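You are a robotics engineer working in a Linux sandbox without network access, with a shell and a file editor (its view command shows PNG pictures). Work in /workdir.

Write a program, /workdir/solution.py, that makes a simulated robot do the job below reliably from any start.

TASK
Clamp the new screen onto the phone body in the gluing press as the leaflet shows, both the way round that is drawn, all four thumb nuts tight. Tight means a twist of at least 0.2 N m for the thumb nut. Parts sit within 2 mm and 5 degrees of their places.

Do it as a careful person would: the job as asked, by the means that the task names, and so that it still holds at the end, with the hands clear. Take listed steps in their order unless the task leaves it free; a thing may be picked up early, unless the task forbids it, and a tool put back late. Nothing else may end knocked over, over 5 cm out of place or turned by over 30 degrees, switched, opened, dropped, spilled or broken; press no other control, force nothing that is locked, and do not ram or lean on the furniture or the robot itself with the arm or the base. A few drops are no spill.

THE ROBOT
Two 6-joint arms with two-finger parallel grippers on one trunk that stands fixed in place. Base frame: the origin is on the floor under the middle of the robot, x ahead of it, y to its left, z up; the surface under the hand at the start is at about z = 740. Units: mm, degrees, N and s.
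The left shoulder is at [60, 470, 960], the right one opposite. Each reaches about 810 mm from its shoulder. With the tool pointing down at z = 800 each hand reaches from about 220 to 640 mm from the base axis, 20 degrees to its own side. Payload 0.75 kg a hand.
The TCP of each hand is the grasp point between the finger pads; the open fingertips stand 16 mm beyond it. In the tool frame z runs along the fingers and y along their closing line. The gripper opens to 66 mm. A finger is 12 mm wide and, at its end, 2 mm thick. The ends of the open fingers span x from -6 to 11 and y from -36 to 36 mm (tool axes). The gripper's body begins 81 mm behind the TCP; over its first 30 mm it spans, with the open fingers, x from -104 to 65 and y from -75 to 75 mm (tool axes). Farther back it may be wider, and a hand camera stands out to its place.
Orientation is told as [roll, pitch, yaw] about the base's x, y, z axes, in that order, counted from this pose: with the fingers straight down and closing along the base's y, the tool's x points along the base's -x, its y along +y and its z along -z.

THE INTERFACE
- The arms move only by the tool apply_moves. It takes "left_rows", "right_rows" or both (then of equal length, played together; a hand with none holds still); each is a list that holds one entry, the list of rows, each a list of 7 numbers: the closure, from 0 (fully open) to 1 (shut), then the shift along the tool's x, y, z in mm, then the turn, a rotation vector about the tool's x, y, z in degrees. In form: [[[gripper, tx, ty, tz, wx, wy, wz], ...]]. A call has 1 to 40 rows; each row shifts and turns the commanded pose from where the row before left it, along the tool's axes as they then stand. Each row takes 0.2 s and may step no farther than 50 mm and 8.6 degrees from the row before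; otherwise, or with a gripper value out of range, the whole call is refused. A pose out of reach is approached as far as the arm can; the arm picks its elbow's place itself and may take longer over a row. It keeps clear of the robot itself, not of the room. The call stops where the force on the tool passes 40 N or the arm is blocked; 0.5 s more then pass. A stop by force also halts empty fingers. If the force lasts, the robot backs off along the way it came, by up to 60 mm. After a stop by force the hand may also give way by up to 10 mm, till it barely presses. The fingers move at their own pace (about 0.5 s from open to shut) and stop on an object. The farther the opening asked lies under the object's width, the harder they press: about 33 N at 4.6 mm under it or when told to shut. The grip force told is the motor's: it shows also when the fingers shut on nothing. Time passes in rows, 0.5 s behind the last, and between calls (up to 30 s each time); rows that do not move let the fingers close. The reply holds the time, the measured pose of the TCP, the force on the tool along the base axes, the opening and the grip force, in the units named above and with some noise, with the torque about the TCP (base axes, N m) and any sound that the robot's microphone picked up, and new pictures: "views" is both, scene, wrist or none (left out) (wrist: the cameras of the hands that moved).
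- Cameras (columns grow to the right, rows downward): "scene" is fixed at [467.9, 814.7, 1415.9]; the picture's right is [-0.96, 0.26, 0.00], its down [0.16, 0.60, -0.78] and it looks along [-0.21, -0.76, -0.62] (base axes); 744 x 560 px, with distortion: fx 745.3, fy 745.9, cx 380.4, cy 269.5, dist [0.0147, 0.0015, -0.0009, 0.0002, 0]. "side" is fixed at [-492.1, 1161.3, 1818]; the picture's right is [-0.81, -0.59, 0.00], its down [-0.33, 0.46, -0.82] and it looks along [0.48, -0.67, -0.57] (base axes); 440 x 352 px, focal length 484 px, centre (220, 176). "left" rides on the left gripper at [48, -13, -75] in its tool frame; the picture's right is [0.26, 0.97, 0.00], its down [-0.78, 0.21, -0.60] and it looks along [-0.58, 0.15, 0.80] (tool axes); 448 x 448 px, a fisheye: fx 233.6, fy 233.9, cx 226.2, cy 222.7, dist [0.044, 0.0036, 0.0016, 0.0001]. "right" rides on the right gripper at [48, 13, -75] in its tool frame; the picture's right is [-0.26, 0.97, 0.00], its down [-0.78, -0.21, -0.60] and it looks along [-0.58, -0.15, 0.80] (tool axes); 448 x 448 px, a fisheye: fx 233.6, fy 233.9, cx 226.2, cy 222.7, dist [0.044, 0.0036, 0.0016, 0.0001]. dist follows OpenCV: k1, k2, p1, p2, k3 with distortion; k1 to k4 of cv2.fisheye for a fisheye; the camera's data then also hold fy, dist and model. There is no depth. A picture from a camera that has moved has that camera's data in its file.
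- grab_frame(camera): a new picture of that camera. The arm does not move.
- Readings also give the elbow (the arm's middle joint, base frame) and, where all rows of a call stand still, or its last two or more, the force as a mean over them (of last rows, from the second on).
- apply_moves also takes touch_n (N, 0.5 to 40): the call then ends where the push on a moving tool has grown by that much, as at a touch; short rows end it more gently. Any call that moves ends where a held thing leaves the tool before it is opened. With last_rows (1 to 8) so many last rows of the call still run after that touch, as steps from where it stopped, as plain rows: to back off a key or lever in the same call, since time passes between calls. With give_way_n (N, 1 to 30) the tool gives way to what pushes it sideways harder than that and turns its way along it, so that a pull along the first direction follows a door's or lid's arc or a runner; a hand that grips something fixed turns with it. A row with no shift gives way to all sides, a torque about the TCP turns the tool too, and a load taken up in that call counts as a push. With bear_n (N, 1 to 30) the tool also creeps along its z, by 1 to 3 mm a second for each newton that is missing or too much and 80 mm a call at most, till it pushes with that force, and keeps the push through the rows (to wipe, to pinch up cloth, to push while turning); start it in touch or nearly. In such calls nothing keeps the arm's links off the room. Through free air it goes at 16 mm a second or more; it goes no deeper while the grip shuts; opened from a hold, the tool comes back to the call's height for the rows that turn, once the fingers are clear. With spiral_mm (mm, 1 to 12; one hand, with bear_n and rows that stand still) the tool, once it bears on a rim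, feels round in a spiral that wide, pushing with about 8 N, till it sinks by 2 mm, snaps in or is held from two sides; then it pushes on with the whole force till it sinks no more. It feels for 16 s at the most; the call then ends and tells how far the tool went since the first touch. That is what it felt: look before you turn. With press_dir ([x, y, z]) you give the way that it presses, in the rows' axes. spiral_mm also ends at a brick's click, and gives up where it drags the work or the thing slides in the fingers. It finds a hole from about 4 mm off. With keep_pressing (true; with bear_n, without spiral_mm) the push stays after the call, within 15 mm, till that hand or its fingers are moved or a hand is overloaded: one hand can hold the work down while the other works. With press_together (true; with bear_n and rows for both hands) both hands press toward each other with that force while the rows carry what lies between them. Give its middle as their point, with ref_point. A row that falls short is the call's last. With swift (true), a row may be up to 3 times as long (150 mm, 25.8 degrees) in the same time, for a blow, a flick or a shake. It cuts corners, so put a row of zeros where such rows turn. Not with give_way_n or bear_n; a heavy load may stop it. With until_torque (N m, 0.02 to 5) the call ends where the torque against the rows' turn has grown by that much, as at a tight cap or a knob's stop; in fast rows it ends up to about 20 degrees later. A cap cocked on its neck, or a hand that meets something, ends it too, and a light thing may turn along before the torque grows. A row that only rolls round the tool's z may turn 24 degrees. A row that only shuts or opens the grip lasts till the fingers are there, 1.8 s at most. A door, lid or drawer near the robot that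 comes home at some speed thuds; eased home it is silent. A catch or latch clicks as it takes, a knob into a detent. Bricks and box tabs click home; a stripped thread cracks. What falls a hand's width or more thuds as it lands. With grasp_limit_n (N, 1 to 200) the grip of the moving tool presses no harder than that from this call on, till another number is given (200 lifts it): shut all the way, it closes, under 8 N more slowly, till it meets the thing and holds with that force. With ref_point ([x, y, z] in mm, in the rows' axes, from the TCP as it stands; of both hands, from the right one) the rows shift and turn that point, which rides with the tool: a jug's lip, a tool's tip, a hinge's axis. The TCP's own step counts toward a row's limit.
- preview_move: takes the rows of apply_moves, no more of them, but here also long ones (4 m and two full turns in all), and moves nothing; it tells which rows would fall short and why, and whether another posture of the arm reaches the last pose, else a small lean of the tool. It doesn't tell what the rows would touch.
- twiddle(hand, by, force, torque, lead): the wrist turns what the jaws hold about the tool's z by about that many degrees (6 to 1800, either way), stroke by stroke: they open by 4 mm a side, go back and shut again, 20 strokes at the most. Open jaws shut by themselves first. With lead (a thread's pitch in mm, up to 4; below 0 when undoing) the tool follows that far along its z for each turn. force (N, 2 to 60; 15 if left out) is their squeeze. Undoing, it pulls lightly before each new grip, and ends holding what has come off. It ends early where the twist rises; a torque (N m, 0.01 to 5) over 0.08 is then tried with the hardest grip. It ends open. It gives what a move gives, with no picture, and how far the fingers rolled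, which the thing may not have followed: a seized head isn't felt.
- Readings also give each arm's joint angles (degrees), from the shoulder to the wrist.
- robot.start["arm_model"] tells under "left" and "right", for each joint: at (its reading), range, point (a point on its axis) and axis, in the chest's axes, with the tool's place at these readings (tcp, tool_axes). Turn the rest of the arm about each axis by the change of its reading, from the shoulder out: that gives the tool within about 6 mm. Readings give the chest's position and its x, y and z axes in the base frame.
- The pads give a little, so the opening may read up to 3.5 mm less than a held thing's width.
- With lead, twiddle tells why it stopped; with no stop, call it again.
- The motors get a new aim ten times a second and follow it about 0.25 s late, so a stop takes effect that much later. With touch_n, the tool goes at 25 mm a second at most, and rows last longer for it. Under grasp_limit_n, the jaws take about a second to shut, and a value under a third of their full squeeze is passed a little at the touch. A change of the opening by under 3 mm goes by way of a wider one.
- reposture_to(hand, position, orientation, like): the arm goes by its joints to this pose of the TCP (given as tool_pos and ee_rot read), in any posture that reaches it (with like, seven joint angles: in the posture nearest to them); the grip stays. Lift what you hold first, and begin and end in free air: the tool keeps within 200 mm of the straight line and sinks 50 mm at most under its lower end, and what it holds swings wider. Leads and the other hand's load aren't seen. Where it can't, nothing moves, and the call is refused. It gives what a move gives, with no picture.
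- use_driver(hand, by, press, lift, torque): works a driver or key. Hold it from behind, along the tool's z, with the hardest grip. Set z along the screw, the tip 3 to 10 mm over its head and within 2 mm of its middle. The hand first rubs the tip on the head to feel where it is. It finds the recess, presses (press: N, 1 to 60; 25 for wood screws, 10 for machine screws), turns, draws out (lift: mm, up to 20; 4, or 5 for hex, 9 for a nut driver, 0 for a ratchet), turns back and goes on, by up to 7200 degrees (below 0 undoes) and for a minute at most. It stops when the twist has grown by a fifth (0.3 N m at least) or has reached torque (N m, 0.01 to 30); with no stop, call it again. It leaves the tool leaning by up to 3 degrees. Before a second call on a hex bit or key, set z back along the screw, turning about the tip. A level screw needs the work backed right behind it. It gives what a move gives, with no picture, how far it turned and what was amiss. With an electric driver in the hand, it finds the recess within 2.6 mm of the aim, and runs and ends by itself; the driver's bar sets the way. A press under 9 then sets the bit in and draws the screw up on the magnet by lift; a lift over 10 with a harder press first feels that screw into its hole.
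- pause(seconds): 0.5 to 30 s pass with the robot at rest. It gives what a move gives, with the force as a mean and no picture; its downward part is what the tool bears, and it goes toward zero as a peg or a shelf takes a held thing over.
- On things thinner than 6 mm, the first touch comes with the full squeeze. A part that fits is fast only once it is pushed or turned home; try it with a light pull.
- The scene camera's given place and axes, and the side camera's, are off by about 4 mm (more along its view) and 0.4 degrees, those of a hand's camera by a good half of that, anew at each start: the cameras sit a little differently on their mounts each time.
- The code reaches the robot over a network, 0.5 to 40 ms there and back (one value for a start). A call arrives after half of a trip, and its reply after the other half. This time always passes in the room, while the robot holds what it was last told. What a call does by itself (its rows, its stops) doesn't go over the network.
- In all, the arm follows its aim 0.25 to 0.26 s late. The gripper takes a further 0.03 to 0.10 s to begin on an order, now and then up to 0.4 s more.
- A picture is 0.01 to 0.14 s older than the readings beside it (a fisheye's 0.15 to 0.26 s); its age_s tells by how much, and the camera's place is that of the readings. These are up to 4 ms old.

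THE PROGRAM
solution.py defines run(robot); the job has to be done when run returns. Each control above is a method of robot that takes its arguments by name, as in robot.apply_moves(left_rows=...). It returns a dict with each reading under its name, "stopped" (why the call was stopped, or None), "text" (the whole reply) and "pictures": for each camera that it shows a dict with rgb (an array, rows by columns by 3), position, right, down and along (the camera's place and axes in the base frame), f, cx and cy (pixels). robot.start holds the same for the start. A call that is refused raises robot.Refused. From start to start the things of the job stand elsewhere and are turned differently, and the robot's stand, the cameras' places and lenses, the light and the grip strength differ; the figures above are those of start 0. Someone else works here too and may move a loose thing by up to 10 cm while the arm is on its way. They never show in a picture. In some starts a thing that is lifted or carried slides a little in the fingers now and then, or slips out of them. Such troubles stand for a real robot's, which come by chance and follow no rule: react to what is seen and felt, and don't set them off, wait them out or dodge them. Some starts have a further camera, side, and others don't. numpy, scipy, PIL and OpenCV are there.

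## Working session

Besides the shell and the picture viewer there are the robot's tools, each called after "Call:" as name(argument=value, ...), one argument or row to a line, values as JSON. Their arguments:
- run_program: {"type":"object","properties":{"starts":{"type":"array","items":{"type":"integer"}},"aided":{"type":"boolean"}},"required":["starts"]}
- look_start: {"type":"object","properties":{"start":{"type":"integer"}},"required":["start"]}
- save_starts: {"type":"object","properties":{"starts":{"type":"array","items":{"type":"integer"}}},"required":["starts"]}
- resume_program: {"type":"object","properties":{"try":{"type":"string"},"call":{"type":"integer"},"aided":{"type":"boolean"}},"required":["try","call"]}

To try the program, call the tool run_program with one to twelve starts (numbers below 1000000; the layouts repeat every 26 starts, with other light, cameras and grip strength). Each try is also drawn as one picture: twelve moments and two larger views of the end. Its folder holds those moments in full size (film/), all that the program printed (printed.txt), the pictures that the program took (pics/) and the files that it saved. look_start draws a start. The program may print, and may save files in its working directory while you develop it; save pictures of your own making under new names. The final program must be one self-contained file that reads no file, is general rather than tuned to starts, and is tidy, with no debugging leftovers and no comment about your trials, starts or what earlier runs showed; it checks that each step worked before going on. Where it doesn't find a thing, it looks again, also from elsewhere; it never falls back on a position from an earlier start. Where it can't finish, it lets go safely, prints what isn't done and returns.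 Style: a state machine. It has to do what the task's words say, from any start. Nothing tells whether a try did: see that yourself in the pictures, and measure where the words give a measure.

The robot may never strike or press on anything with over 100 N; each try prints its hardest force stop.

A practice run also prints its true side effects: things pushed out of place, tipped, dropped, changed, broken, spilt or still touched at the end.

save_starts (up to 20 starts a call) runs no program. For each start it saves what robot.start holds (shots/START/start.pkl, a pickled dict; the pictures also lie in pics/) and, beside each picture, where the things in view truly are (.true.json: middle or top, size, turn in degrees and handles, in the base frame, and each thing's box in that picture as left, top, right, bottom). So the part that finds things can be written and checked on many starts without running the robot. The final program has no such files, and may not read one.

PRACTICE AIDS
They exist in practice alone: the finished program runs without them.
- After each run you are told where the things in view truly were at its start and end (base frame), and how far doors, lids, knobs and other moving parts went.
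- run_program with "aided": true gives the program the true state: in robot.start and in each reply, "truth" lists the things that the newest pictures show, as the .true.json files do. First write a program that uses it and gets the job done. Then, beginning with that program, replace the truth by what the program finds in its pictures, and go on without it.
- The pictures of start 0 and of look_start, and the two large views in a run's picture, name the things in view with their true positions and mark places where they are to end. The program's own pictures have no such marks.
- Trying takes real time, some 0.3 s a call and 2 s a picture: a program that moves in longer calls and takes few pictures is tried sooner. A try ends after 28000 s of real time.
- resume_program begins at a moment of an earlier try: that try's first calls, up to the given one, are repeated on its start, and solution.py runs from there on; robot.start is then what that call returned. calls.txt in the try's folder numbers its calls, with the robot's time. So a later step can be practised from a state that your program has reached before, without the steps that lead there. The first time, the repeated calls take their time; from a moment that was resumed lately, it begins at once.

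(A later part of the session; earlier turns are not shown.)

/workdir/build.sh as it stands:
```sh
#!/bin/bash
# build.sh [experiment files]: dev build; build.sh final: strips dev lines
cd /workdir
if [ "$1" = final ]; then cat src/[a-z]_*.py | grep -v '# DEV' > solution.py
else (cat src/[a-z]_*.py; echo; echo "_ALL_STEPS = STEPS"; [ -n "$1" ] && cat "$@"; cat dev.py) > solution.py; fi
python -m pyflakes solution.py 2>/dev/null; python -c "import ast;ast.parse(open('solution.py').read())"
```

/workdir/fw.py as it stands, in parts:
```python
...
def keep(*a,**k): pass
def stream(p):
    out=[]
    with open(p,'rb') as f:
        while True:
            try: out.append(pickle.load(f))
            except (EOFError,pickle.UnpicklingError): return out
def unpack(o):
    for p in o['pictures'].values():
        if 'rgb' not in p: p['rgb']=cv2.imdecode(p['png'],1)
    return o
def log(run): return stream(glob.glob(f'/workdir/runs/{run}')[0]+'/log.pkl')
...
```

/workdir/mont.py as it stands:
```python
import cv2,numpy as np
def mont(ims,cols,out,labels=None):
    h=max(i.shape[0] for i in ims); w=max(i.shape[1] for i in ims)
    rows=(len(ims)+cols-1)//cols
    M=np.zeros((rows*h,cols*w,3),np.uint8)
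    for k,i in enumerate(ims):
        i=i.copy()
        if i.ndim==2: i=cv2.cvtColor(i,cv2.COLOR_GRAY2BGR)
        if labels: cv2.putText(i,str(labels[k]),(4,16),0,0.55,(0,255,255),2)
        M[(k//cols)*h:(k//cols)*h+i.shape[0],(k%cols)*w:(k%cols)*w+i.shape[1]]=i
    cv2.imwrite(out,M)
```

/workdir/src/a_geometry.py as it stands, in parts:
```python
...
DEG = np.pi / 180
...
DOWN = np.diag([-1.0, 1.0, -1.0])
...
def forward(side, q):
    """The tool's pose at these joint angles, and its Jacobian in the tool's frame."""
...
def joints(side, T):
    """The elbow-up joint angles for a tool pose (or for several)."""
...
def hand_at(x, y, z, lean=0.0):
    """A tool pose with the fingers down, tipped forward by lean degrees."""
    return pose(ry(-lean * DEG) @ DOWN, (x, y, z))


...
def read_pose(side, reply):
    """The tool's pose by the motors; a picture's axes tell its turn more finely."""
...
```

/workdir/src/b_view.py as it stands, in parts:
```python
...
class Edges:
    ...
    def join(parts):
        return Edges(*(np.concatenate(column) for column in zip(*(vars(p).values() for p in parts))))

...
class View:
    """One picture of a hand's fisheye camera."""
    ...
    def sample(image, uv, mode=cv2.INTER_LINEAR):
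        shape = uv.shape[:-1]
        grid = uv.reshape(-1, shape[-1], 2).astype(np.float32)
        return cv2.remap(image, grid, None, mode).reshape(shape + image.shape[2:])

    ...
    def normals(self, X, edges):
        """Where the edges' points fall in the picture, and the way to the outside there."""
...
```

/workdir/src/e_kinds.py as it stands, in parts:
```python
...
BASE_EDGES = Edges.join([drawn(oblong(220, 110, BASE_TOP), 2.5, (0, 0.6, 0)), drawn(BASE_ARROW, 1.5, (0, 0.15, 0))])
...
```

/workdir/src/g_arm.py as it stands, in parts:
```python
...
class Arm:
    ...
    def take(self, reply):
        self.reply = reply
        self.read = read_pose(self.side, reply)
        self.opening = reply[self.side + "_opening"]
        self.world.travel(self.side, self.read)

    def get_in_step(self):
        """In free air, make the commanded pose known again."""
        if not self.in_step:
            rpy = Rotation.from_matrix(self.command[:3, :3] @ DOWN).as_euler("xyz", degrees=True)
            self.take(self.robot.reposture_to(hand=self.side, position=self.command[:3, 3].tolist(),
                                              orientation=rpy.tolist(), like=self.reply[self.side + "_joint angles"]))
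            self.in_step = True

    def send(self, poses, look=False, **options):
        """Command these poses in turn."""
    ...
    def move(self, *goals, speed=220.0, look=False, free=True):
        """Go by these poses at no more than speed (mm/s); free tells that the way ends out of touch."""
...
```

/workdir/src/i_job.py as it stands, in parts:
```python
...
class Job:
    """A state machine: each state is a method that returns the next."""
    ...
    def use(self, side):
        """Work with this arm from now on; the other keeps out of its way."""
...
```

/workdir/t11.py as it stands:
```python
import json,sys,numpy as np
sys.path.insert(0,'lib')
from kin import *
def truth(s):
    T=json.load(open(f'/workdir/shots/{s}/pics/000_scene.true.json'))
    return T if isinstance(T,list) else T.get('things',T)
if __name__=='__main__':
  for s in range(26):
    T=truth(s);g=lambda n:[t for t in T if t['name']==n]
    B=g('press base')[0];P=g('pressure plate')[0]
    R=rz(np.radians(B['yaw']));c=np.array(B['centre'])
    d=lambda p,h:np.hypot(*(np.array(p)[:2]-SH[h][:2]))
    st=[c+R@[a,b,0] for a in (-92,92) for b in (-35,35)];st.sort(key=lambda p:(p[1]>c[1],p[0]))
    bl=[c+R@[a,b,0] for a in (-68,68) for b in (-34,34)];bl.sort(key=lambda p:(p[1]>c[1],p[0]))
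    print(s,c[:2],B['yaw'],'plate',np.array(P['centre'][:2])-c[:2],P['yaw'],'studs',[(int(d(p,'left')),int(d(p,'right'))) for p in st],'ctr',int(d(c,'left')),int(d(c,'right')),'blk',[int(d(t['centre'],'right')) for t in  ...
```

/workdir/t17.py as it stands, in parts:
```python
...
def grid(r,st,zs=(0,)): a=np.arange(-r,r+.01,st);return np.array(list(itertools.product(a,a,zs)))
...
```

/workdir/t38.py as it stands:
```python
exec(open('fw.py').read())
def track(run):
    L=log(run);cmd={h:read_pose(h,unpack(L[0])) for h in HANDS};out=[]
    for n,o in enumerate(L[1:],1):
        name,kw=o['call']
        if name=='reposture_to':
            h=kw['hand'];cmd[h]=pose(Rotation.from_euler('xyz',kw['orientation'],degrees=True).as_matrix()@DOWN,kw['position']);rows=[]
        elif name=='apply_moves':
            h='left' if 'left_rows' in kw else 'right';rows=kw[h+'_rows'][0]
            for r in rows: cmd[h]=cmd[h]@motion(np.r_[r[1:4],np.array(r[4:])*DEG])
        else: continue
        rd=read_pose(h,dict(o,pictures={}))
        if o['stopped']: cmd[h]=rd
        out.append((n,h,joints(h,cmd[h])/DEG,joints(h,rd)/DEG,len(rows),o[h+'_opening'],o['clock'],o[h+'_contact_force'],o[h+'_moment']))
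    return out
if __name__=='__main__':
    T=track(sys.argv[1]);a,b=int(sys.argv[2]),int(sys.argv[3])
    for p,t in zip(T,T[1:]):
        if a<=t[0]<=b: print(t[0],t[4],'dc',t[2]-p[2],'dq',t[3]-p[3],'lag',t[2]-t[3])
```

View /workdir/v/s.png

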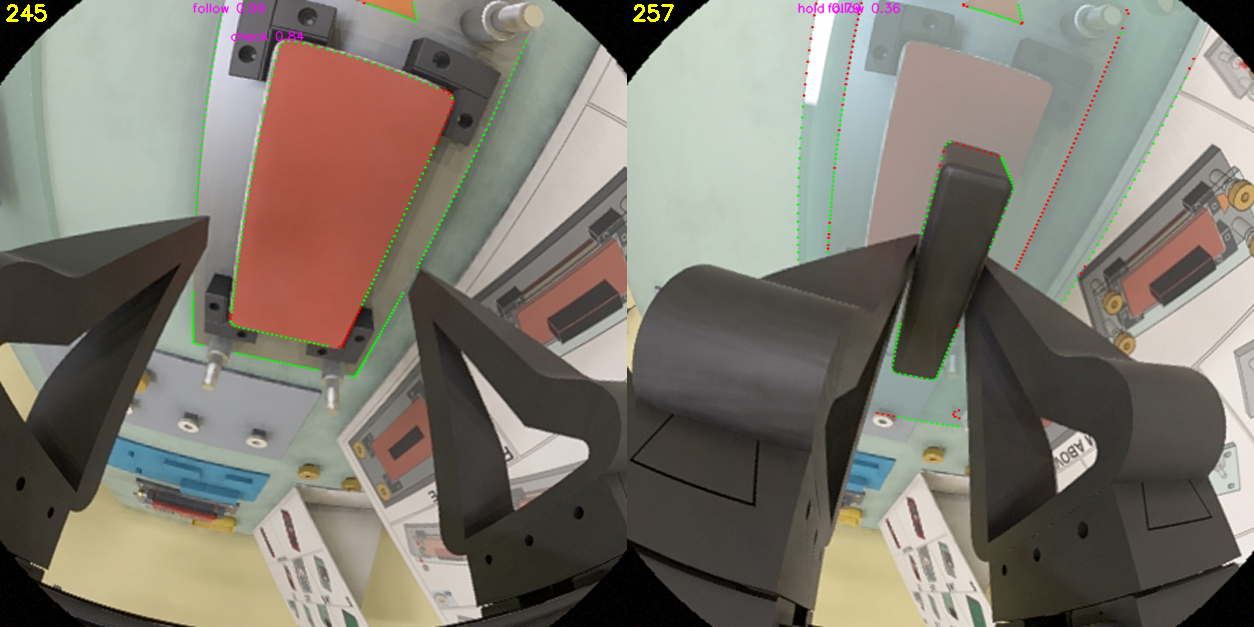

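```bash
cd /workdir && cat > t41.py <<'E'
exec(open('fw.py').read())
L=log('011_start3')
ims=[]
for n,box in ((245,(320,0,400,60)),(245,(120,230,260,310)),(257,(290,0,370,60))):
    p=unpack(L[n])['pictures'];p=list(p.values())[0]
    im=p['rgb'][box[1]:box[3],box[0]:box[2],::-1]
    ims.append(cv2.resize(im,None,fx=360/im.shape[0],fy=360/im.shape[0],interpolation=cv2.INTER_CUBIC))
cv2.imwrite('v/s.png',np.hstack(ims))
K=stream('runs/011_start3/keep.pkl')
for n in (245,257):
    o=unpack(L[n]);side=list(o['pictures'])[0];v=View(side,o)
    X=[d['X'] for t,k,d in K if k==n and d.get('what')=='follow'][0]
    E=BASE_EDGES;uv,nn=v.normals(X,E)
    a=v.sample(v.colour,(uv+2.5*nn)[None])[0];b=v.sample(v.colour,(uv-2.5*nn)[None])[0]
    ok=(uv>3).all(1)&(uv<400).all(1)
    print(n)
    for i in np.flatnonzero(ok)[::14]: print(E.point[i],'out',a[i],'step',a[i]-b[i])
E
python t41.py; python t11.py | tail -30; python t25.py | tail -30
```

```text
245
[108.75  55.    14.  ] out [47.21 10.52 11.16] step [ 16.88  15.1  -12.5 ]
[73.75 55.   14.  ] out [36.89 11.1  12.81] step [ 8.41 16.26 -5.08]
[38.75 55.   14.  ] out [29.36  9.91 12.36] step [-0.45 16.26 -8.3 ]
[ 3.75 55.   14.  ] out [28.22 10.24 13.33] step [-5.88 15.95 -8.66]
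[-31.25  55.    14.  ] out [25.75  9.05 14.08] step [-10.86  14.84  -8.42]
[-66.25  55.    14.  ] out [30.3   9.8  10.42] step [ 2.62 14.47 -3.27]
[-101.25   55.     14.  ] out [45.69  6.29 10.36] step [ 2.91 13.89 -6.2 ]
[-51.25 -55.    14.  ] out [52.8   8.91  4.28] step [-28.11   8.31  10.92]
[-16.25 -55.    14.  ] out [52.18  9.4   5.53] step [-11.46   9.87   8.46]
[ 18.75 -55.    14.  ] out [37.45  8.26  7.82] step [12.08 11.57  0.95]
[ 53.75 -55.    14.  ] out [ 15.33 -11.53  18.06] step [-23.29  -8.78   6.14]
[ 88.75 -55.    14.  ] out [51.87 10.95  8.15] step [16.76 14.95 -8.57]
[110.   -41.25  14.  ] out [51.71 -0.92  3.16] step [17.62 -3.39 -1.11]
[110.    -6.25  14.  ] out [46.7   8.92 11.44] step [  9.43  15.41 -13.46]
[110.    28.75  14.  ] out [47.24  9.94 10.99] step [16.59 14.06 -9.88]
[-84.     0.74  14.  ] out [52.74 -3.57  2.64] step [  9.05  56.86 -54.51]
257
[108.75  55.    14.  ] out [11.39 -4.06  0.95] step [ 1.02  3.98 -7.97]
[73.75 55.   14.  ] out [10.27 -4.68  6.6 ] step [0.96 4.75 0.69]
[38.75 55.   14.  ] out [43.73 11.85  6.73] step [-0.95  2.71 -2.76]
[ 3.75 55.   14.  ] out [42.49 12.38  6.08] step [-5.33  1.22 -4.74]
[-31.25  55.    14.  ] out [42.75 12.41  5.72] step [-5.74  1.98 -4.23]
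[-66.25  55.    14.  ] out [44.7  13.27  5.28] step [-1.33  2.32 -1.3 ]
[-101.25   55.     14.  ] out [52.22 17.32  5.91] step [ 0.9   4.75 -0.64]
[-53.75 -55.    14.  ] out [61.73 15.62  1.82] step [-16.04   0.35   6.32]
[-18.75 -55.    14.  ] out [58.41 19.56  3.67] step [-8.17  5.17  5.7 ]
[ 16.25 -55.    14.  ] out [56.57 20.03  4.54] step [-0.07  6.73  2.43]
[ 51.25 -55.    14.  ] out [54.57 19.86  5.01] step [ 3.64  6.26 -0.05]
[ 86.25 -55.    14.  ] out [14.35 -7.54  6.27] step [-0.27  0.85 -1.98]
[110.   -43.75  14.  ] out [15.11 -8.16  8.93] step [ 0.19  2.06 -0.76]
[110.    -8.75  14.  ] out [ 8.6   5.82 17.6 ] step [ 1.25 10.87 -4.12]
[110.    26.25  14.  ] out [11.1  -9.65 22.82] step [0.85 1.18 0.99]
[-84.    -9.57  14.  ] out [60.94 13.21 -0.19] step [  8.82  25.12 -12.67]
[-84.    11.04  14.  ] out [55.9  12.88  2.19] step [ 4.69 22.25 -9.86]
0 [470.  66.] -87.0 plate [-182.    9.] -78.0 studs [(626, 583), (668, 633), (485, 727), (538, 768)] ctr 575 674 blk [545, 515, 423, 506] nut [461, 454] wash 520
1 [492.   5.] -92.0 plate [-162.   -5.] -85.0 studs [(681, 550), (725, 600), (546, 694), (600, 735)] ctr 634 642 blk [445, 518, 398, 610] nut [296, 335] wash 535
2 [490. 118.] -97.0 plate [-157.    5.] -87.0 studs [(583, 631), (637, 669), (480, 795), (544, 825)] ctr 555 728 blk [382, 552, 532, 663] nut [498, 510] wash 590
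3 [465.  22.] -87.0 plate [-198.  -10.] -88.0 studs [(658, 546), (698, 599), (511, 687), (561, 729)] ctr 603 637 blk [297, 415, 343, 500] nut [578, 524] wash 492
4 [500.  18.] -72.0 plate [-166.   13.] -92.0 studs [(701, 584), (728, 648), (532, 679), (568, 735)] ctr 630 657 blk [329, 503, 581, 613] nut [383, 451] wash 535
5 [523.  61.] -88.0 plate [-151.    0.] -99.0 studs [(661, 614), (707, 667), (530, 752), (586, 796)] ctr 617 704 blk [405, 496, 610, 598] nut [339, 660] wash 561
6 [464. -36.] -87.0 plate [-177.   -2.] -92.0 studs [(706, 505), (743, 561), (552, 638), (598, 683)] ctr 647 592 blk [410, 547, 437, 400] nut [347, 459] wash 469
7 [508. 125.] -84.0 plate [-157.  -27.] -92.0 studs [(610, 654), (655, 706), (478, 793), (535, 836)] ctr 565 744 blk [492, 507, 609, 645] nut [529, 371] wash 590
8 [438. 117.] 92.0 plate [-135.    3.] -90.0 studs [(564, 603), (608, 647), (429, 758), (485, 794)] ctr 517 698 blk [434, 647, 523, 615] nut [335, 550] wash 554
9 [523. 175.] -94.0 plate [-175.  -17.] -104.0 studs [(570, 697), (626, 738), (478, 857), (544, 890)] ctr 548 793 blk [525, 554, 619, 679] nut [420, 544] wash 621
10 [505.  15.] -90.0 plate [-169.   -5.] -95.0 studs [(683, 567), (727, 620), (547, 707), (601, 750)] ctr 636 658 blk [385, 291, 643, 562] nut [346, 699] wash 535
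11 [470.  58.] -87.0 plate [-171.   -2.] -90.0 studs [(632, 576), (674, 627), (490, 720), (543, 761)] ctr 581 668 blk [486, 466, 490, 545] nut [333, 399] wash 520
12 [484. -29.] -89.0 plate [-141.   10.] -93.0 studs [(708, 523), (748, 578), (562, 658), (611, 702)] ctr 654 611 blk [356, 467, 553, 292] nut [584, 436] wash 508
13 [463. 121.] -94.0 plate [-163.  -19.] -87.0 studs [(568, 618), (618, 658), (452, 780), (514, 812)] ctr 533 715 blk [347, 473, 552, 576] nut [480, 392] wash 551
14 [566.   7.] -88.0 plate [-142.   25.] -91.0 studs [(730, 610), (776, 667), (597, 735), (652, 783)] ctr 685 695 blk [480, 645, 494, 612] nut [515, 398] wash 579
15 [500. -23.] -88.0 plate [-158.  -15.] -92.0 studs [(714, 540), (754, 596), (568, 671), (618, 717)] ctr 660 627 blk [415, 365, 466, 564] nut [603, 362] wash 513
16 [457.  18.] -93.0 plate [-157.  -14.] -85.0 studs [(649, 534), (692, 581), (512, 687), (567, 724)] ctr 601 629 blk [388, 440, 487, 471] nut [359, 551] wash 492
17 [507.  75.] -87.0 plate [-153.   -5.] -104.0 studs [(642, 614), (687, 666), (508, 754), (564, 797)] ctr 596 704 blk [388, 470, 529, 563] nut [441, 479] wash 557
18 [488.  20.] -88.0 plate [-144.    2.] -99.0 studs [(672, 560), (713, 613), (530, 699), (581, 742)] ctr 621 650 blk [392, 462, 518, 569] nut [383, 457] wash 535
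19 [458.  71.] -86.0 plate [-147.   -4.] -95.0 studs [(616, 579), (656, 630), (472, 724), (524, 765)] ctr 563 671 blk [414, 302, 544, 408] nut [494, 336] wash 520
20 [492. -36.] -89.0 plate [-169.    2.] -91.0 studs [(719, 524), (759, 580), (572, 657), (622, 702)] ctr 665 612 blk [361, 490, 373, 452] nut [323, 409] wash 513
21 [434.  59.] -93.0 plate [-157.   15.] -92.0 studs [(602, 551), (646, 593), (467, 711), (523, 744)] ctr 555 647 blk [431, 425, 511, 567] nut [472, 331] wash 520
22 [453.  64.] -76.0 plate [-157.  -13.] -88.0 studs [(631, 579), (662, 638), (468, 701), (508, 750)] ctr 565 663 blk [305, 635, 533, 570] nut [413, 452] wash 520
23 [493. 121.] -98.0 plate [-154.   -8.] -89.0 studs [(581, 635), (636, 672), (482, 800), (547, 830)] ctr 556 732 blk [477, 519, 647, 399] nut [474, 630] wash 590
24 [431. 118.] -90.0 plate [-161.  -26.] -88.0 studs [(556, 599), (601, 640), (424, 758), (482, 791)] ctr 511 695 blk [467, 369, 490, 557] nut [392, 674] wash 549
25 [478.  25.] -87.0 plate [-139.    0.] -83.0 studs [(663, 558), (704, 611), (518, 696), (569, 739)] ctr 610 647 blk [314, 454, 512, 594] nut [494, 368] wash 534
0 [470.  66.] -87.0 tab 3.0 plate [-182.    9.] drag stud 54 blk 74 32 0 ctr 0 0 0 near R 583 626 near L 485 body 445
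1 [492.   5.] -92.0 tab 0.0 plate [-162.   -5.] drag stud 6 blk 20 0 0 ctr 60 20 0 near R 550 681 near L 546 body 528
2 [490. 118.] -97.0 tab 1.0 plate [-157.    5.] drag stud 60 blk 32 0 0 ctr 0 0 0 near R 631 583 near L 481 body 468
3 [465.  22.] -87.0 tab 0.0 plate [-198.  -10.] drag stud 4 blk 18 0 0 ctr 12 0 0 near R 547 659 near L 511 body 492
4 [500.  18.] -72.0 tab 0.0 plate [-166.   13.] drag stud 70 blk 76 44 16 ctr 52 16 0 near R 584 701 near L 533 body 534
5 [523.  61.] -88.0 tab 3.0 plate [-151.    0.] drag stud 100 blk 118 78 48 ctr 30 0 0 near R 615 662 near L 531 body 499
6 [464. -36.] -87.0 tab 3.0 plate [-177.   -2.] drag stud 4 blk 22 0 0 ctr 90 40 0 near R 506 707 near L 553 body 533
7 [508. 125.] -84.0 tab 2.0 plate [-157.  -27.] drag stud 84 blk 54 22 0 ctr 0 0 0 near R 655 610 near L 479 body 470
8 [438. 117.] 92.0 tab -1.0 plate [-135.    3.] drag stud 18 blk 0 0 0 ctr 0 0 0 near R 603 565 near L 429 body 431
9 [523. 175.] -94.0 tab 0.0 plate [-175.  -17.] drag stud 40 blk 18 0 0 ctr 0 0 0 near R 697 571 near L 479 body 470
10 [505.  15.] -90.0 tab -4.0 plate [-169.   -5.] drag stud 32 blk 46 14 0 ctr 62 24 0 near R 568 684 near L 548 body 526
11 [470.  58.] -87.0 tab 0.0 plate [-171.   -2.] drag stud 46 blk 64 24 0 ctr 0 0 0 near R 577 632 near L 491 body 455
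12 [484. -29.] -89.0 tab 0.0 plate [-141.   10.] drag stud 22 blk 38 4 0 ctr 100 50 14 near R 523 709 near L 562 body 562
13 [463. 121.] -94.0 tab 0.0 plate [-163.  -19.] drag stud 34 blk 4 0 0 ctr 0 0 0 near R 618 568 near L 453 body 442
14 [566.   7.] -88.0 tab 1.0 plate [-142.   25.] drag stud 90 blk 102 72 48 ctr 132 92 60 near R 610 731 near L 598 body 564
15 [500. -23.] -88.0 tab -1.0 plate [-158.  -15.] drag stud 30 blk 46 14 0 ctr 106 60 24 near R 540 714 near L 569 body 563
16 [457.  18.] -93.0 tab -1.0 plate [-157.  -14.] drag stud 0 blk 0 0 0 ctr 10 0 0 near R 535 649 near L 513 body 495
17 [507.  75.] -87.0 tab 1.0 plate [-153.   -5.] drag stud 102 blk 104 66 34 ctr 2 0 0 near R 614 642 near L 509 body 499
18 [488.  20.] -88.0 tab 3.0 plate [-144.    2.] drag stud 24 blk 38 6 0 ctr 38 2 0 near R 561 672 near L 530 body 520
19 [458.  71.] -86.0 tab 1.0 plate [-147.   -4.] drag stud 50 blk 62 22 0 ctr 0 0 0 near R 580 616 near L 472 body 462
20 [492. -36.] -89.0 tab -3.0 plate [-169.    2.] drag stud 36 blk 52 18 0 ctr 118 68 28 near R 525 719 near L 573 body 568
21 [434.  59.] -93.0 tab -2.0 plate [-157.   15.] drag stud 0 blk 18 0 0 ctr 0 0 0 near R 552 602 near L 468 body 459
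22 [453.  64.] -76.0 tab 3.0 plate [-157.  -13.] drag stud 62 blk 68 28 0 ctr 0 0 0 near R 579 632 near L 468 body 445
23 [493. 121.] -98.0 tab 0.0 plate [-154.   -8.] drag stud 58 blk 32 0 0 ctr 0 0 0 near R 635 581 near L 483 body 488
24 [431. 118.] -90.0 tab 4.0 plate [-161.  -26.] drag stud 8 blk 0 0 0 ctr 0 0 0 near R 599 557 near L 425 body 443
25 [478.  25.] -87.0 tab 0.0 plate [-139.    0.] drag stud 20 blk 34 2 0 ctr 22 0 0 near R 558 664 near L 519 body 534
```

View /workdir/v/s.png

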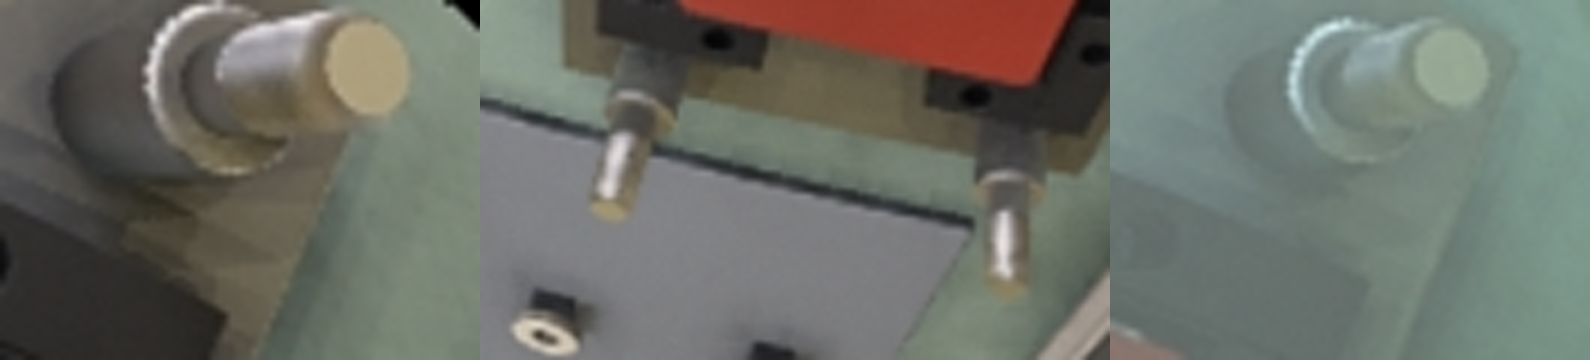

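```bash
cd /workdir && cat > t42.py <<'E'
exec(open('t38.py').read().split("if __name__")[0])
import matplotlib; matplotlib.use('Agg'); import matplotlib.pyplot as plt
fig,ax=plt.subplots(2,3,figsize=(13,8));ax=ax.ravel()
for run,c in zip(('011_start3','011_start16','011_start21','011_start24'),'rgbk'):
    T=track(run);D=[]
    for p,t in zip(T,T[1:]):
        if p[1]==t[1] and t[4]==2 and np.abs(t[2]-p[2]).max()<3 and abs(t[2][1]-p[2][1])<1e-3 and np.abs(t[2]-p[2]).max()>0.01: D.append((t[2]-p[2],t[3]-p[3],t[2]-t[3],t[2]-p[3]))
    D=np.array(D)
    for j in range(6):
        m=np.abs(D[:,0,j])>1e-3
        ax[j].plot(D[m,3,j],D[m,1,j],c+'.');ax[j].plot(D[~m,3,j],D[~m,1,j],c+'x',ms=3,alpha=.5)
for j,a in enumerate(ax): a.plot([-1.5,1.5],[-1.5,1.5],'y');a.grid();a.set_title('J%d: dq vs new command - old reading'%(j+1));a.set_xlim(-2,2);a.set_ylim(-1.5,1.5)
plt.tight_layout();plt.savefig('v/s.png',dpi=85)
T=track('011_start3')
for p,t in zip(T,T[1:]):
    if 252<=t[0]<=258: print(t[0],t[4],'dq',t[3]-p[3],'lag',t[2]-t[3],t[7],t[8])
T=track('012_start21');M=np.array([(t[2][5]-t[3][5],t[8][2]) for t in T[3:36]]);print(M.T)
E
python t42.py
```

```text
Traceback (most recent call last):
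  File "/workdir/t42.py", line 2, in <module>
    import matplotlib; matplotlib.use('Agg'); import matplotlib.pyplot as plt
    ^^^^^^^^^^^^^^^^^
ModuleNotFoundError: No module named 'matplotlib'
```

View /workdir/v/s.png

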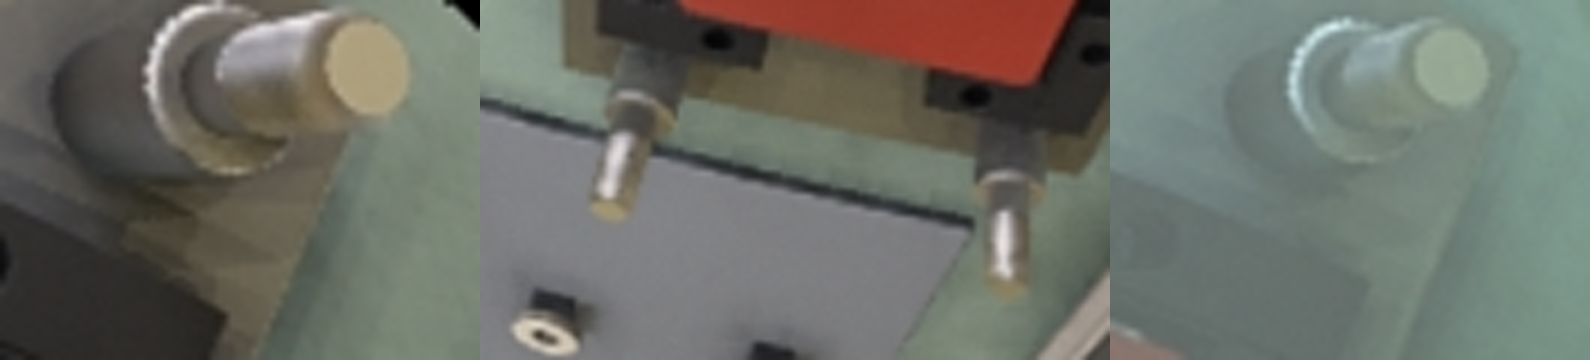

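```bash
cd /workdir && cat > plot.py <<'E'
import numpy as np, cv2
COL=[(0,0,220),(0,150,0),(220,0,0),(0,0,0),(200,0,200),(0,160,200),(200,160,0),(120,120,120)]
def plot(series,xl,yl,title='',size=(380,320),grid=(0.5,0.5),diag=False):
    im=np.full((size[1],size[0],3),255,np.uint8)
    P=lambda x,y:(int((x-xl[0])/(xl[1]-xl[0])*size[0]),int((yl[1]-y)/(yl[1]-yl[0])*size[1]))
    for x in np.arange(np.ceil(xl[0]/grid[0])*grid[0],xl[1],grid[0]): cv2.line(im,P(x,yl[0]),P(x,yl[1]),(150,)*3 if abs(x)<1e-9 else (225,)*3);cv2.putText(im,'%g'%round(x,3),(P(x,0)[0]+1,size[1]-3),0,.3,(0,0,0))
    for y in np.arange(np.ceil(yl[0]/grid[1])*grid[1],yl[1],grid[1]): cv2.line(im,P(xl[0],y),P(xl[1],y),(150,)*3 if abs(y)<1e-9 else (225,)*3);cv2.putText(im,'%g'%round(y,3),(1,P(0,y)[1]-1),0,.3,(0,0,0))
    if diag: cv2.line(im,P(-99,-99),P(99,99),(0,200,200))
    for xs,ys,c,r in series:
        pts=[P(x,y) for x,y in zip(xs,ys)]
        if r<0: cv2.polylines(im,[np.array(pts,np.int32)],False,COL[c%8],1,cv2.LINE_AA)
        for p in pts: cv2.circle(im,p,abs(r),COL[c%8],-1)
    cv2.putText(im,title,(25,14),0,.45,(0,0,0));cv2.rectangle(im,(0,0),(size[0]-1,size[1]-1),(0,0,0));return im
def sheet(ims,c=3,path='v/s.png'):
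    ims=list(ims)
    while len(ims)%c: ims.append(ims[0]*0+255)
    cv2.imwrite(path,np.vstack([np.hstack(ims[i:i+c]) for i in range(0,len(ims),c)]))
E
cat > t42.py <<'E'
exec(open('t38.py').read().split("if __name__")[0])
from plot import *
S=[[] for j in range(6)]
for c,run in enumerate(('011_start3','011_start16','011_start21','011_start24')):
    T=track(run);D=[]
    for p,t in zip(T,T[1:]):
        if p[1]==t[1] and t[4]==2 and np.abs(t[2]-p[2]).max()<3 and abs(t[2][1]-p[2][1])<2e-2 and np.abs(t[2]-p[2]).max()>0.03: D.append((t[2]-p[2],t[3]-p[3],t[2]-t[3],t[2]-p[3]))
    D=np.array(D)
    for j in range(6):
        m=np.abs(D[:,0,j])>2e-2
        S[j]+=[(D[m,3,j],D[m,1,j],c,2),(D[~m,3,j],D[~m,1,j],7,1)]
sheet([plot(S[j],(-2,2),(-1.5,1.5),'J%d: dq vs new command - old reading'%(j+1),diag=True) for j in range(6)])
T=track('011_start3')
for p,t in zip(T,T[1:]):
    if 252<=t[0]<=258: print(t[0],t[4],'dq',t[3]-p[3],'lag',t[2]-t[3],t[7],t[8])
T=track('012_start21');M=np.array([(t[2][5]-t[3][5],t[8][2]) for t in T[3:36]]);print(M.T)
E
python t42.py
```

```text
252 2 dq [-0.05  0.57 -0.09  0.12  0.56 -0.09] lag [ 0.06 -0.39 -0.51 -0.06 -0.23  0.28] [-1.9, 3.8, 0.6] [-0.09, -0.05, -0.02]
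253 2 dq [ 0.    0.13  0.05 -0.07 -0.27  0.06] lag [ 0.06 -0.18 -0.56  0.01  0.04  0.22] [-0.8, 0.9, 1.3] [0.04, 0.1, -0.02]
254 2 dq [-0.    0.23 -0.03 -0.14  0.04  0.51] lag [ 0.06 -0.28 -0.53  0.15  0.   -0.28] [-1.9, 2.5, 1.3] [-0.05, -0.08, 0.03]
255 1 dq [-0.01  0.08 -0.   -0.03  0.14  0.01] lag [ 0.07 -0.36 -0.53  0.18 -0.14 -0.3 ] [-2.2, 2.6, 2.1] [0.07, -0.17, 0.09]
256 4 dq [-0.04 -2.67 -0.25  0.14  3.67 -0.14] lag [ 0.24 -2.1  -1.02  0.25  0.13 -0.22] [0.7, -0.5, -4.8] [-0.12, -0.04, 0.01]
257 9 dq [ 19.28  18.86 -47.55  -1.26  29.74  16.51] lag [-0.02 -0.98 -0.6   0.08 -0.18 -0.03] [-5.8, 7.6, -1.8] [-0.06, -0.08, -0.01]
258 4 dq [-0.05 -0.79 -4.21  0.16  5.06 -0.55] lag [ 0.03 -2.11 -0.73 -0.03 -0.08 -0.07] [-1.1, 1.1, -3.3] [-0.09, -0.04, 0.03]
[[ 0.4   0.4   0.4   0.39  0.39  0.53  0.22  0.37  0.52  0.12  0.21  0.36  0.21  0.36  0.51  0.05  0.2   0.34 -0.15  0.04 -0.11 -0.26 -0.34 -0.48 -0.63  0.12 -0.04 -0.19 -0.34
  -0.26 -0.45 -0.6   0.08]
 [ 0.    0.    0.02  0.01  0.    0.05 -0.01  0.01  0.   -0.02  0.    0.01  0.01  0.01  0.02  0.02 -0.01 -0.01 -0.01 -0.02 -0.04 -0.03 -0.01  0.03 -0.04  0.04  0.03 -0.01 -0.01
  -0.01 -0.01 -0.02  0.  ]]
```

View /workdir/v/s.png

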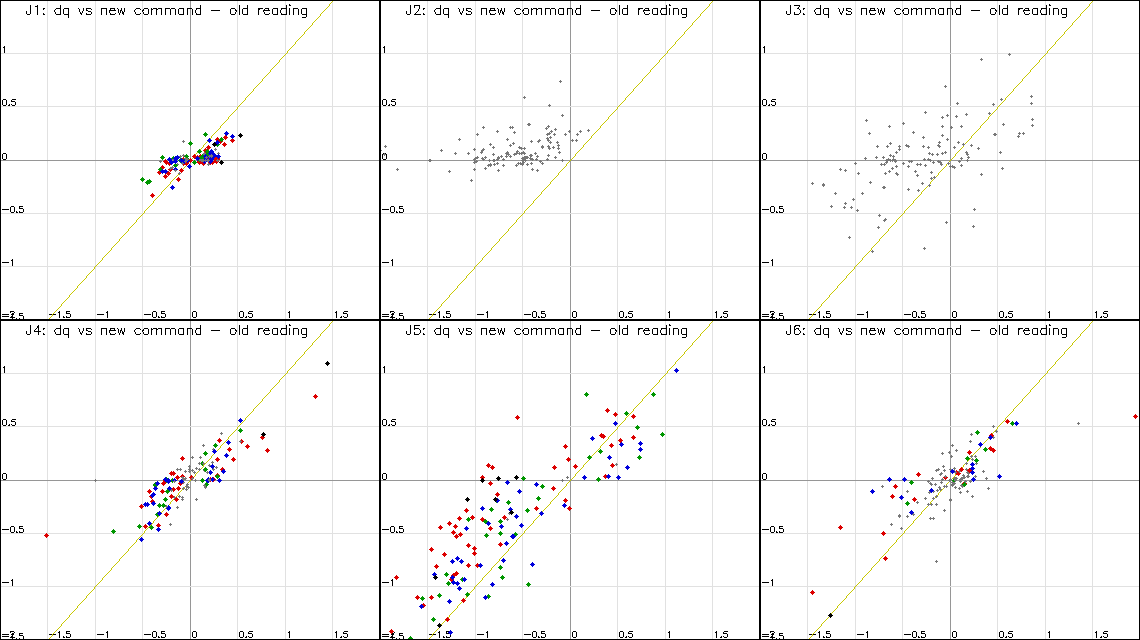

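```bash
cd /workdir && cat > exp.py <<'E'

def run(robot):
    J = Job(robot)
    arm = J.arms["right"]; arm.get_in_step()
    arm.move(hand_at(450, -60, 830)); arm.get_in_step()
    def exact(q):
        T = forward("right", q)[0]
        rpy = Rotation.from_matrix(T[:3, :3] @ DOWN).as_euler("xyz", degrees=True)
        like = like_of(q)
        try:
            arm.take(robot.reposture_to(hand="right", position=T[:3, 3].tolist(), orientation=rpy.tolist(), like=like))
            arm.command = T
        except robot.Refused as e:
            print("refused", T[:3, 3], e)
    print(arm.reply["right_joint angles"], joints("right", arm.read) / DEG)
    r0, q0 = np.array(arm.reply["right_joint angles"]), joints("right", arm.read) / DEG
    lq0, l0 = joints("right", read_pose("right", robot.start)) / DEG, np.array(robot.start["right_joint angles"])
    idx = [0, 1, 3, 4, 5, 6]
    sign = np.where(np.abs(q0 - lq0) > 2, np.sign((r0 - l0)[idx] * (q0 - lq0)), 1)
    off = np.round((r0[idx] - sign * q0) / 45) * 45
    print(sign, off, r0[idx] - sign * q0)
    def like_of(q):
        like = np.zeros(7); like[idx] = sign * q / DEG + off
        return like.tolist()
    rng = np.random.default_rng(0)
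    q = joints("right", arm.command)
    exact(q)
    for k in range(24):
        exact(q + rng.uniform(-1, 1, 6) * [0.4, 0, 0, 0.6, 0.6, 0.6] * DEG)
    for k in range(6):
        exact(q + rng.uniform(-1, 1, 6) * [0.4, 0, 0, 0.6, 0.6, 0.6] * DEG)
        arm.send([arm.command])
        for i in range(3):
            arm.send([forward("right", joints("right", arm.command) + np.array([0, 0.3, 0, 0, 0, 0]) * DEG)[0]])
    for k in range(12): exact(q + np.array([0, 0, 0.15 * (k + 1), 0, 0, 0]) * DEG)
    for k in range(12): exact(q + np.array([0, 0, 1.8 - 0.15 * (k + 1), 0, 0, 0]) * DEG)
    base = [t for t in (robot.start["truth"] if isinstance(robot.start["truth"], list) else sum(robot.start["truth"].values(), [])) if t["name"] == "press base"][0]
    x, y = base["centre"][:2]
    arm.move(hand_at(x - 20, y - 40, 830))
    for z in (800, 790, 780, 775, 770, 765, 760):
        exact(joints("right", hand_at(x - 20, y - 40, z)))
        print(z, arm.read[:3, 3])
    arm.move(hand_at(x - 20, y - 40, 850))
E
./build.sh exp.py
```

```text
(no output)
```

Call:
run_program(
  starts=[21],
  aided=true,
)

```text
start 21: the program ran to its end; ended at 66 s after 90 calls; force stops 0; side effects: none; picture: runs/013_start21/film.png
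truly, at the start (base frame, mm): press base middle [434.0, 59.0, 767.0], turned -93.0 degrees; corner block middle [280.0, -99.0, 753.0], turned -90.0 degrees; nylon washer middle [281.0, -162.0, 755.0], turned -90.0 degrees; corner block middle [410.0, -228.0, 753.0], turned 15.0 degrees; nylon washer middle [347.0, -162.0, 755.0], turned -90.0 degrees; corner block middle [414.0, -101.0, 753.0], turned 90.0 degrees; nylon washer middle [413.0, -162.0, 755.0], turned -90.0 degrees; corner block middle [583.0, -249.0, 748.0], turned -91.0 degrees; nylon washer middle [479.0, -162.0, 755.0], turned -90.0 degrees; silicone pad middle [306.0, 335.0, 755.0], turned -2.0 degrees; silicone pad middle [460.0, 329.0, 755.0], turned -2.0 degrees; phone body middle [457.0, 239.0, 757.0], turned 178.0 degrees; new screen middle [303.0, 245.0, 754.0], turned 178.0 degrees; pressure plate middle [277.0, 74.0, 756.0], turned -92.0 degrees; thumb nut middle [468.0, -231.0, 750.0], turned -124.0 degrees; thumb nut middle [270.0, -213.0, 752.0], turned 167.0 degrees
truly, at the end (base frame, mm): press base middle [434.0, 59.0, 767.0], turned -93.0 degrees; corner block middle [280.0, -99.0, 753.0], turned -90.0 degrees; nylon washer middle [281.0, -162.0, 755.0], turned -90.0 degrees; corner block middle [410.0, -228.0, 753.0], turned 15.0 degrees; nylon washer middle [347.0, -162.0, 755.0], turned -90.0 degrees; corner block middle [414.0, -101.0, 753.0], turned 90.0 degrees; nylon washer middle [413.0, -162.0, 755.0], turned -90.0 degrees; corner block middle [583.0, -249.0, 748.0], turned -91.0 degrees; nylon washer middle [479.0, -162.0, 755.0], turned -90.0 degrees; silicone pad middle [306.0, 335.0, 755.0], turned -2.0 degrees; silicone pad middle [460.0, 329.0, 755.0],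 turned -2.0 degrees; phone body middle [457.0, 239.0, 757.0], turned 178.0 degrees; new screen middle [303.0, 245.0, 754.0], turned 178.0 degrees; pressure plate middle [277.0, 74.0, 756.0], turned -92.0 degrees; thumb nut middle [468.0, -231.0, 750.0], turned -124.0 degrees; thumb nut middle [270.0, -213.0, 752.0], turned 167.0 degrees
[46.4, 52.3, 0.0, 51.0, 0.0, 77.1, 46.1] [46.39 52.31 50.95 -0.07 77.1  46.2 ]
[1. 1. 1. 1. 1. 1.] [ 0. -0.  0.  0. -0. -0.] [ 0.01 -0.01  0.05  0.07 -0.   -0.1 ]
800 [410.2  16.9 795.1]
790 [410.1  16.3 784.1]
780 [410.5  16.4 779.3]
775 [410.8  16.6 779.3]
refused [414.  19. 770.] it found no way there; nothing moved
770 [410.8  16.6 779.3]
refused [414.  19. 765.] it found no way there; nothing moved
765 [410.8  16.6 779.3]
refused [414.  19. 760.] it found no way there; nothing moved
760 [410.8  16.6 779.3]
cpu 0 s
```

```bash
cd /workdir && cat > t43.py <<'E'
exec(open('t38.py').read().split("if __name__")[0])
T=track(sys.argv[1]);L=log(sys.argv[1])
f=lambda v:' '.join('%5.2f'%x if abs(x)>.025 else '    .' for x in v)
Q=lambda t:np.array(L[t[0]][t[1]+'_joint angles'])[[0,1,3,4,5,6]]
for p,t in zip(T,T[1:]):
    if int(sys.argv[2])<=t[0]<=int(sys.argv[3]): print('%3d'%t[0],t[4],'%.1f'%(t[6]-p[6]),'dc',f(t[2]-p[2]),'|lag',f(t[2]-(Q(t)+t[3])/2))
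E
python t43.py 013_start21 3 81
```

```text
  3 0 0.7 dc     .     .     .     .     .     . |lag  0.18 -0.43 -0.76     .  0.16  0.38
  4 0 0.8 dc  0.11     .     . -0.58  0.38  0.50 |lag  0.25 -0.54 -0.49 -0.36  0.13  0.21
  5 0 0.7 dc     .     .     .  1.10     . -1.09 |lag  0.23 -0.56 -0.49  0.12  0.07 -0.06
  6 0 0.7 dc  0.20     .     . -0.91  0.06  0.65 |lag  0.17 -0.57 -0.48 -0.09 -0.12  0.09
  7 0 0.8 dc -0.45     .     . -0.06 -0.23  0.13 |lag -0.29 -0.58 -0.55 -0.06  0.11     .
  8 0 0.7 dc  0.25     .     .  1.03     .     . |lag -0.04 -0.63 -0.55  0.32 -0.04     .
  9 0 0.8 dc  0.06     .     . -0.31 -0.19 -0.41 |lag  0.03 -0.66 -0.42     .  0.05 -0.12
 10 0 0.7 dc -0.16     .     . -0.44  0.06     . |lag -0.13 -0.65 -0.54 -0.32  0.25  0.04
 11 0 0.7 dc  0.09     .     .  0.64 -0.41  0.36 |lag -0.05 -0.65 -0.54  0.15     .  0.11
 12 0 0.8 dc -0.41     .     . -0.78  0.78 -0.68 |lag -0.10 -0.64 -0.57 -0.34  0.39     .
 13 0 0.7 dc  0.20     .     .  0.67 -0.78     . |lag  0.10 -0.70 -0.31  0.16 -0.64  0.16
 14 0 0.8 dc  0.05     .     . -0.26  0.08  0.74 |lag  0.16 -0.71 -0.39 -0.10     .  0.36
 15 0 0.7 dc -0.16     .     . -0.57  0.40  0.31 |lag     . -0.72 -0.33 -0.50 -0.06  0.26
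 16 0 0.7 dc  0.19     .     .  0.38     .  0.08 |lag  0.19 -0.75 -0.28 -0.08 -0.13  0.13
 17 0 0.8 dc  0.41     .     .  0.09 -0.11 -0.25 |lag  0.10 -0.70 -0.37  0.09 -0.17 -0.33
 18 0 0.7 dc -0.43     .     .  0.52 -0.50 -0.07 |lag -0.30 -0.76 -0.60  0.20  0.04 -0.07
 19 0 0.7 dc  0.41     .     . -0.08  1.04  0.27 |lag  0.22 -0.76 -0.74     .  0.44  0.22
 20 0 0.8 dc -0.62     .     . -0.05 -0.60 -0.87 |lag -0.32 -0.77 -0.56     . -0.37 -0.07
 21 0 0.7 dc  0.52     .     . -0.34 -0.04  0.84 |lag  0.21 -0.75 -0.49 -0.33 -0.39  0.18
 22 0 0.8 dc -0.61     .     . -0.61  0.33 -1.10 |lag -0.21 -0.79 -0.36 -0.35 -0.10 -0.35
 23 0 0.7 dc  0.57     .     .  0.05  0.15  0.06 |lag  0.24 -0.79 -0.39 -0.13     . -0.19
 24 0 0.7 dc -0.33     .     .  0.60 -0.70  0.21 |lag -0.15 -0.75 -0.49  0.17 -0.04 -0.05
 25 0 0.8 dc  0.44     .     . -0.33  0.39  0.37 |lag  0.27 -0.72 -0.64 -0.24  0.51  0.27
 26 0 0.7 dc -0.06     .     .  0.15  0.28  0.09 |lag  0.11 -0.76 -0.49  0.11  0.12  0.09
 27 0 0.7 dc  0.12     .     .  0.22  0.04 -0.58 |lag  0.23 -0.75 -0.51  0.20     . -0.38
 28 0 0.8 dc -0.44     .     .  0.27 -0.52  0.82 |lag -0.21 -0.75 -0.41  0.15  0.05  0.43
 29 1 0.7 dc     .     .     .     .     .     . |lag -0.21 -0.76 -0.39  0.15  0.04  0.44
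 30 1 0.7 dc     .  0.30     .     .     .     . |lag -0.21 -0.54 -0.35  0.07     .  0.34
 31 1 0.7 dc     .  0.30     .     .     .     . |lag -0.23 -0.49 -0.36  0.06     .  0.13
 32 1 0.8 dc     .  0.30     .     .     .     . |lag -0.21 -0.14 -0.58  0.06  0.29  0.15
 33 0 0.7 dc -0.32 -0.90     . -0.20 -0.17 -0.15 |lag -0.13 -1.22 -0.49 -0.15 -0.12     .
 34 1 0.7 dc     .     .     .     .     .     . |lag -0.14 -1.19 -0.53 -0.11 -0.07 -0.03
 35 1 0.8 dc     .  0.30     .     .     .     . |lag -0.14 -0.83 -0.55 -0.11  0.10 -0.03
 36 1 0.7 dc     .  0.30     .     .     .     . |lag -0.14 -0.55 -0.50     .  0.11     .
 37 1 0.7 dc     .  0.30     .     .     .     . |lag -0.15 -0.45 -0.48     . -0.10  0.05
 38 0 0.8 dc  0.75 -0.90     . -0.71  0.13 -0.33 |lag  0.22 -1.50 -0.27 -0.27 -0.23 -0.10
 39 1 0.7 dc     .     .     .     .     .     . |lag  0.13 -1.48 -0.28 -0.23 -0.21 -0.14
 40 1 0.7 dc     .  0.30     .     .     .     . |lag  0.13 -1.16 -0.30 -0.23 -0.11 -0.14
 41 1 0.7 dc     .  0.30     .     .     .     . |lag  0.14 -0.83 -0.94 -0.23  0.44 -0.13
 42 1 0.8 dc     .  0.30     .     .     .     . |lag  0.12 -0.54 -0.66 -0.11  0.05 -0.07
 43 0 0.7 dc -0.36 -0.90     .  0.30 -0.13  0.52 |lag -0.24 -1.50 -0.53  0.19 -0.07  0.20
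 44 1 0.7 dc     .     .     .     .     .     . |lag -0.07 -1.54 -0.38 -0.14 -0.16  0.17
 45 1 0.7 dc     .  0.30     .     .     .     . |lag -0.07 -1.14 -0.62 -0.14  0.22  0.16
 46 1 0.8 dc     .  0.30     .     .     .     . |lag -0.07 -0.83 -0.73     .  0.03  0.20
 47 1 0.7 dc     .  0.30     .     .     .     . |lag -0.07 -0.53 -0.73     .     .  0.20
 48 0 0.8 dc  0.31 -0.90     .  0.82  0.06 -0.82 |lag  0.23 -1.52 -0.21     . -0.26 -0.19
 49 1 0.7 dc     .     .     .     .     .     . |lag  0.18 -1.48 -0.36 -0.03     . -0.13
 50 1 0.7 dc     .  0.30     .     .     .     . |lag  0.15 -1.12 -0.54     .  0.27 -0.08
 51 1 0.7 dc     .  0.30     .     .     .     . |lag  0.15 -0.83 -0.88     .  0.45 -0.03
 52 1 1.0 dc     .  0.30     .     .     .     . |lag  0.08 -0.55 -0.68     .  0.15 -0.09
 53 0 0.7 dc     . -0.90     . -0.04  0.73  0.68 |lag  0.13 -1.49 -0.43  0.07 -0.04 -0.07
 54 1 0.7 dc     .     .     .     .     .     . |lag  0.08 -1.48 -0.37  0.07 -0.06 -0.07
 55 1 0.8 dc     .  0.30     .     .     .     . |lag  0.07 -1.15 -0.69  0.07  0.19 -0.08
 56 1 0.7 dc     .  0.30     .     .     .     . |lag  0.08 -0.82 -0.83 -0.11  0.30 -0.06
 57 1 0.7 dc     .  0.30     .     .     .     . |lag  0.08 -0.54 -0.71  0.07  0.24 -0.07
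 58 0 0.8 dc -0.30 -0.90  0.15 -0.55 -0.51 -0.30 |lag -0.23 -1.47 -0.43 -0.09 -0.34     .
 59 0 0.7 dc     .     .  0.15     .     .     . |lag -0.22 -1.44 -0.33 -0.13 -0.23  0.05
 60 0 0.7 dc     .     .  0.15     .     .     . |lag -0.16 -1.46 -0.30 -0.13  0.04  0.06
 61 0 0.7 dc     .     .  0.15     .     .     . |lag -0.18 -1.42 -0.42 -0.09  0.18  0.03
 62 0 0.8 dc     .     .  0.15     .     .     . |lag -0.17 -1.41 -0.38 -0.13  0.19  0.05
 63 0 0.7 dc     .     .  0.15     .     .     . |lag -0.16 -1.40 -0.25 -0.13  0.20  0.06
 64 0 0.7 dc     .     .  0.15     .     .     . |lag -0.16 -1.36 -0.54 -0.10  0.32  0.06
 65 0 0.7 dc     .     .  0.15     .     .     . |lag -0.15 -1.35 -0.41 -0.10  0.33  0.06
 66 0 0.8 dc     .     .  0.15     .     .     . |lag -0.15 -1.35 -0.74 -0.10  0.34  0.07
 67 0 0.7 dc     .     .  0.15     .     .     . |lag -0.16 -1.33 -0.61 -0.07  0.27  0.05
 68 0 0.7 dc     .     .  0.15     .     .     . |lag -0.14 -1.36 -0.57 -0.11  0.20  0.08
 69 0 0.8 dc     .     .  0.15     .     .     . |lag -0.15 -1.34 -0.45 -0.07  0.12  0.06
 70 0 0.7 dc     .     . -0.15     .     .     . |lag -0.16 -1.34 -0.42 -0.07 -0.06  0.06
 71 0 0.7 dc     .     . -0.15     .     .     . |lag -0.14 -1.32 -0.60 -0.11     .  0.08
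 72 0 0.7 dc     .     . -0.15     .     .     . |lag -0.14 -1.37 -0.58 -0.11 -0.09  0.03
 73 0 0.8 dc     .     . -0.15     .     .     . |lag -0.15 -1.34 -0.49 -0.07 -0.14  0.06
 74 0 0.7 dc     .     . -0.15     .     .     . |lag -0.14 -1.32 -0.67 -0.10 -0.11  0.03
 75 0 0.7 dc     .     . -0.15     .     .     . |lag -0.14 -1.35 -0.55 -0.10 -0.17  0.07
 76 0 0.7 dc     .     . -0.15     .     .     . |lag -0.14 -1.32 -0.45 -0.10 -0.21  0.07
 77 0 0.7 dc     .     . -0.15     .     .     . |lag -0.14 -1.35 -0.47 -0.10 -0.21  0.07
 78 0 0.8 dc     .     . -0.15     .     .     . |lag -0.15 -1.31 -0.58 -0.09 -0.10  0.06
 79 0 0.7 dc     .     . -0.15     .     .     . |lag -0.15 -1.33 -0.60 -0.09 -0.16  0.06
 80 0 0.7 dc     .     . -0.15     .     .     . |lag -0.14 -1.31 -0.50 -0.09 -0.18  0.07
 81 0 0.7 dc     .     . -0.15     .     .     . |lag -0.12 -1.35 -0.41 -0.09 -0.17  0.08
```

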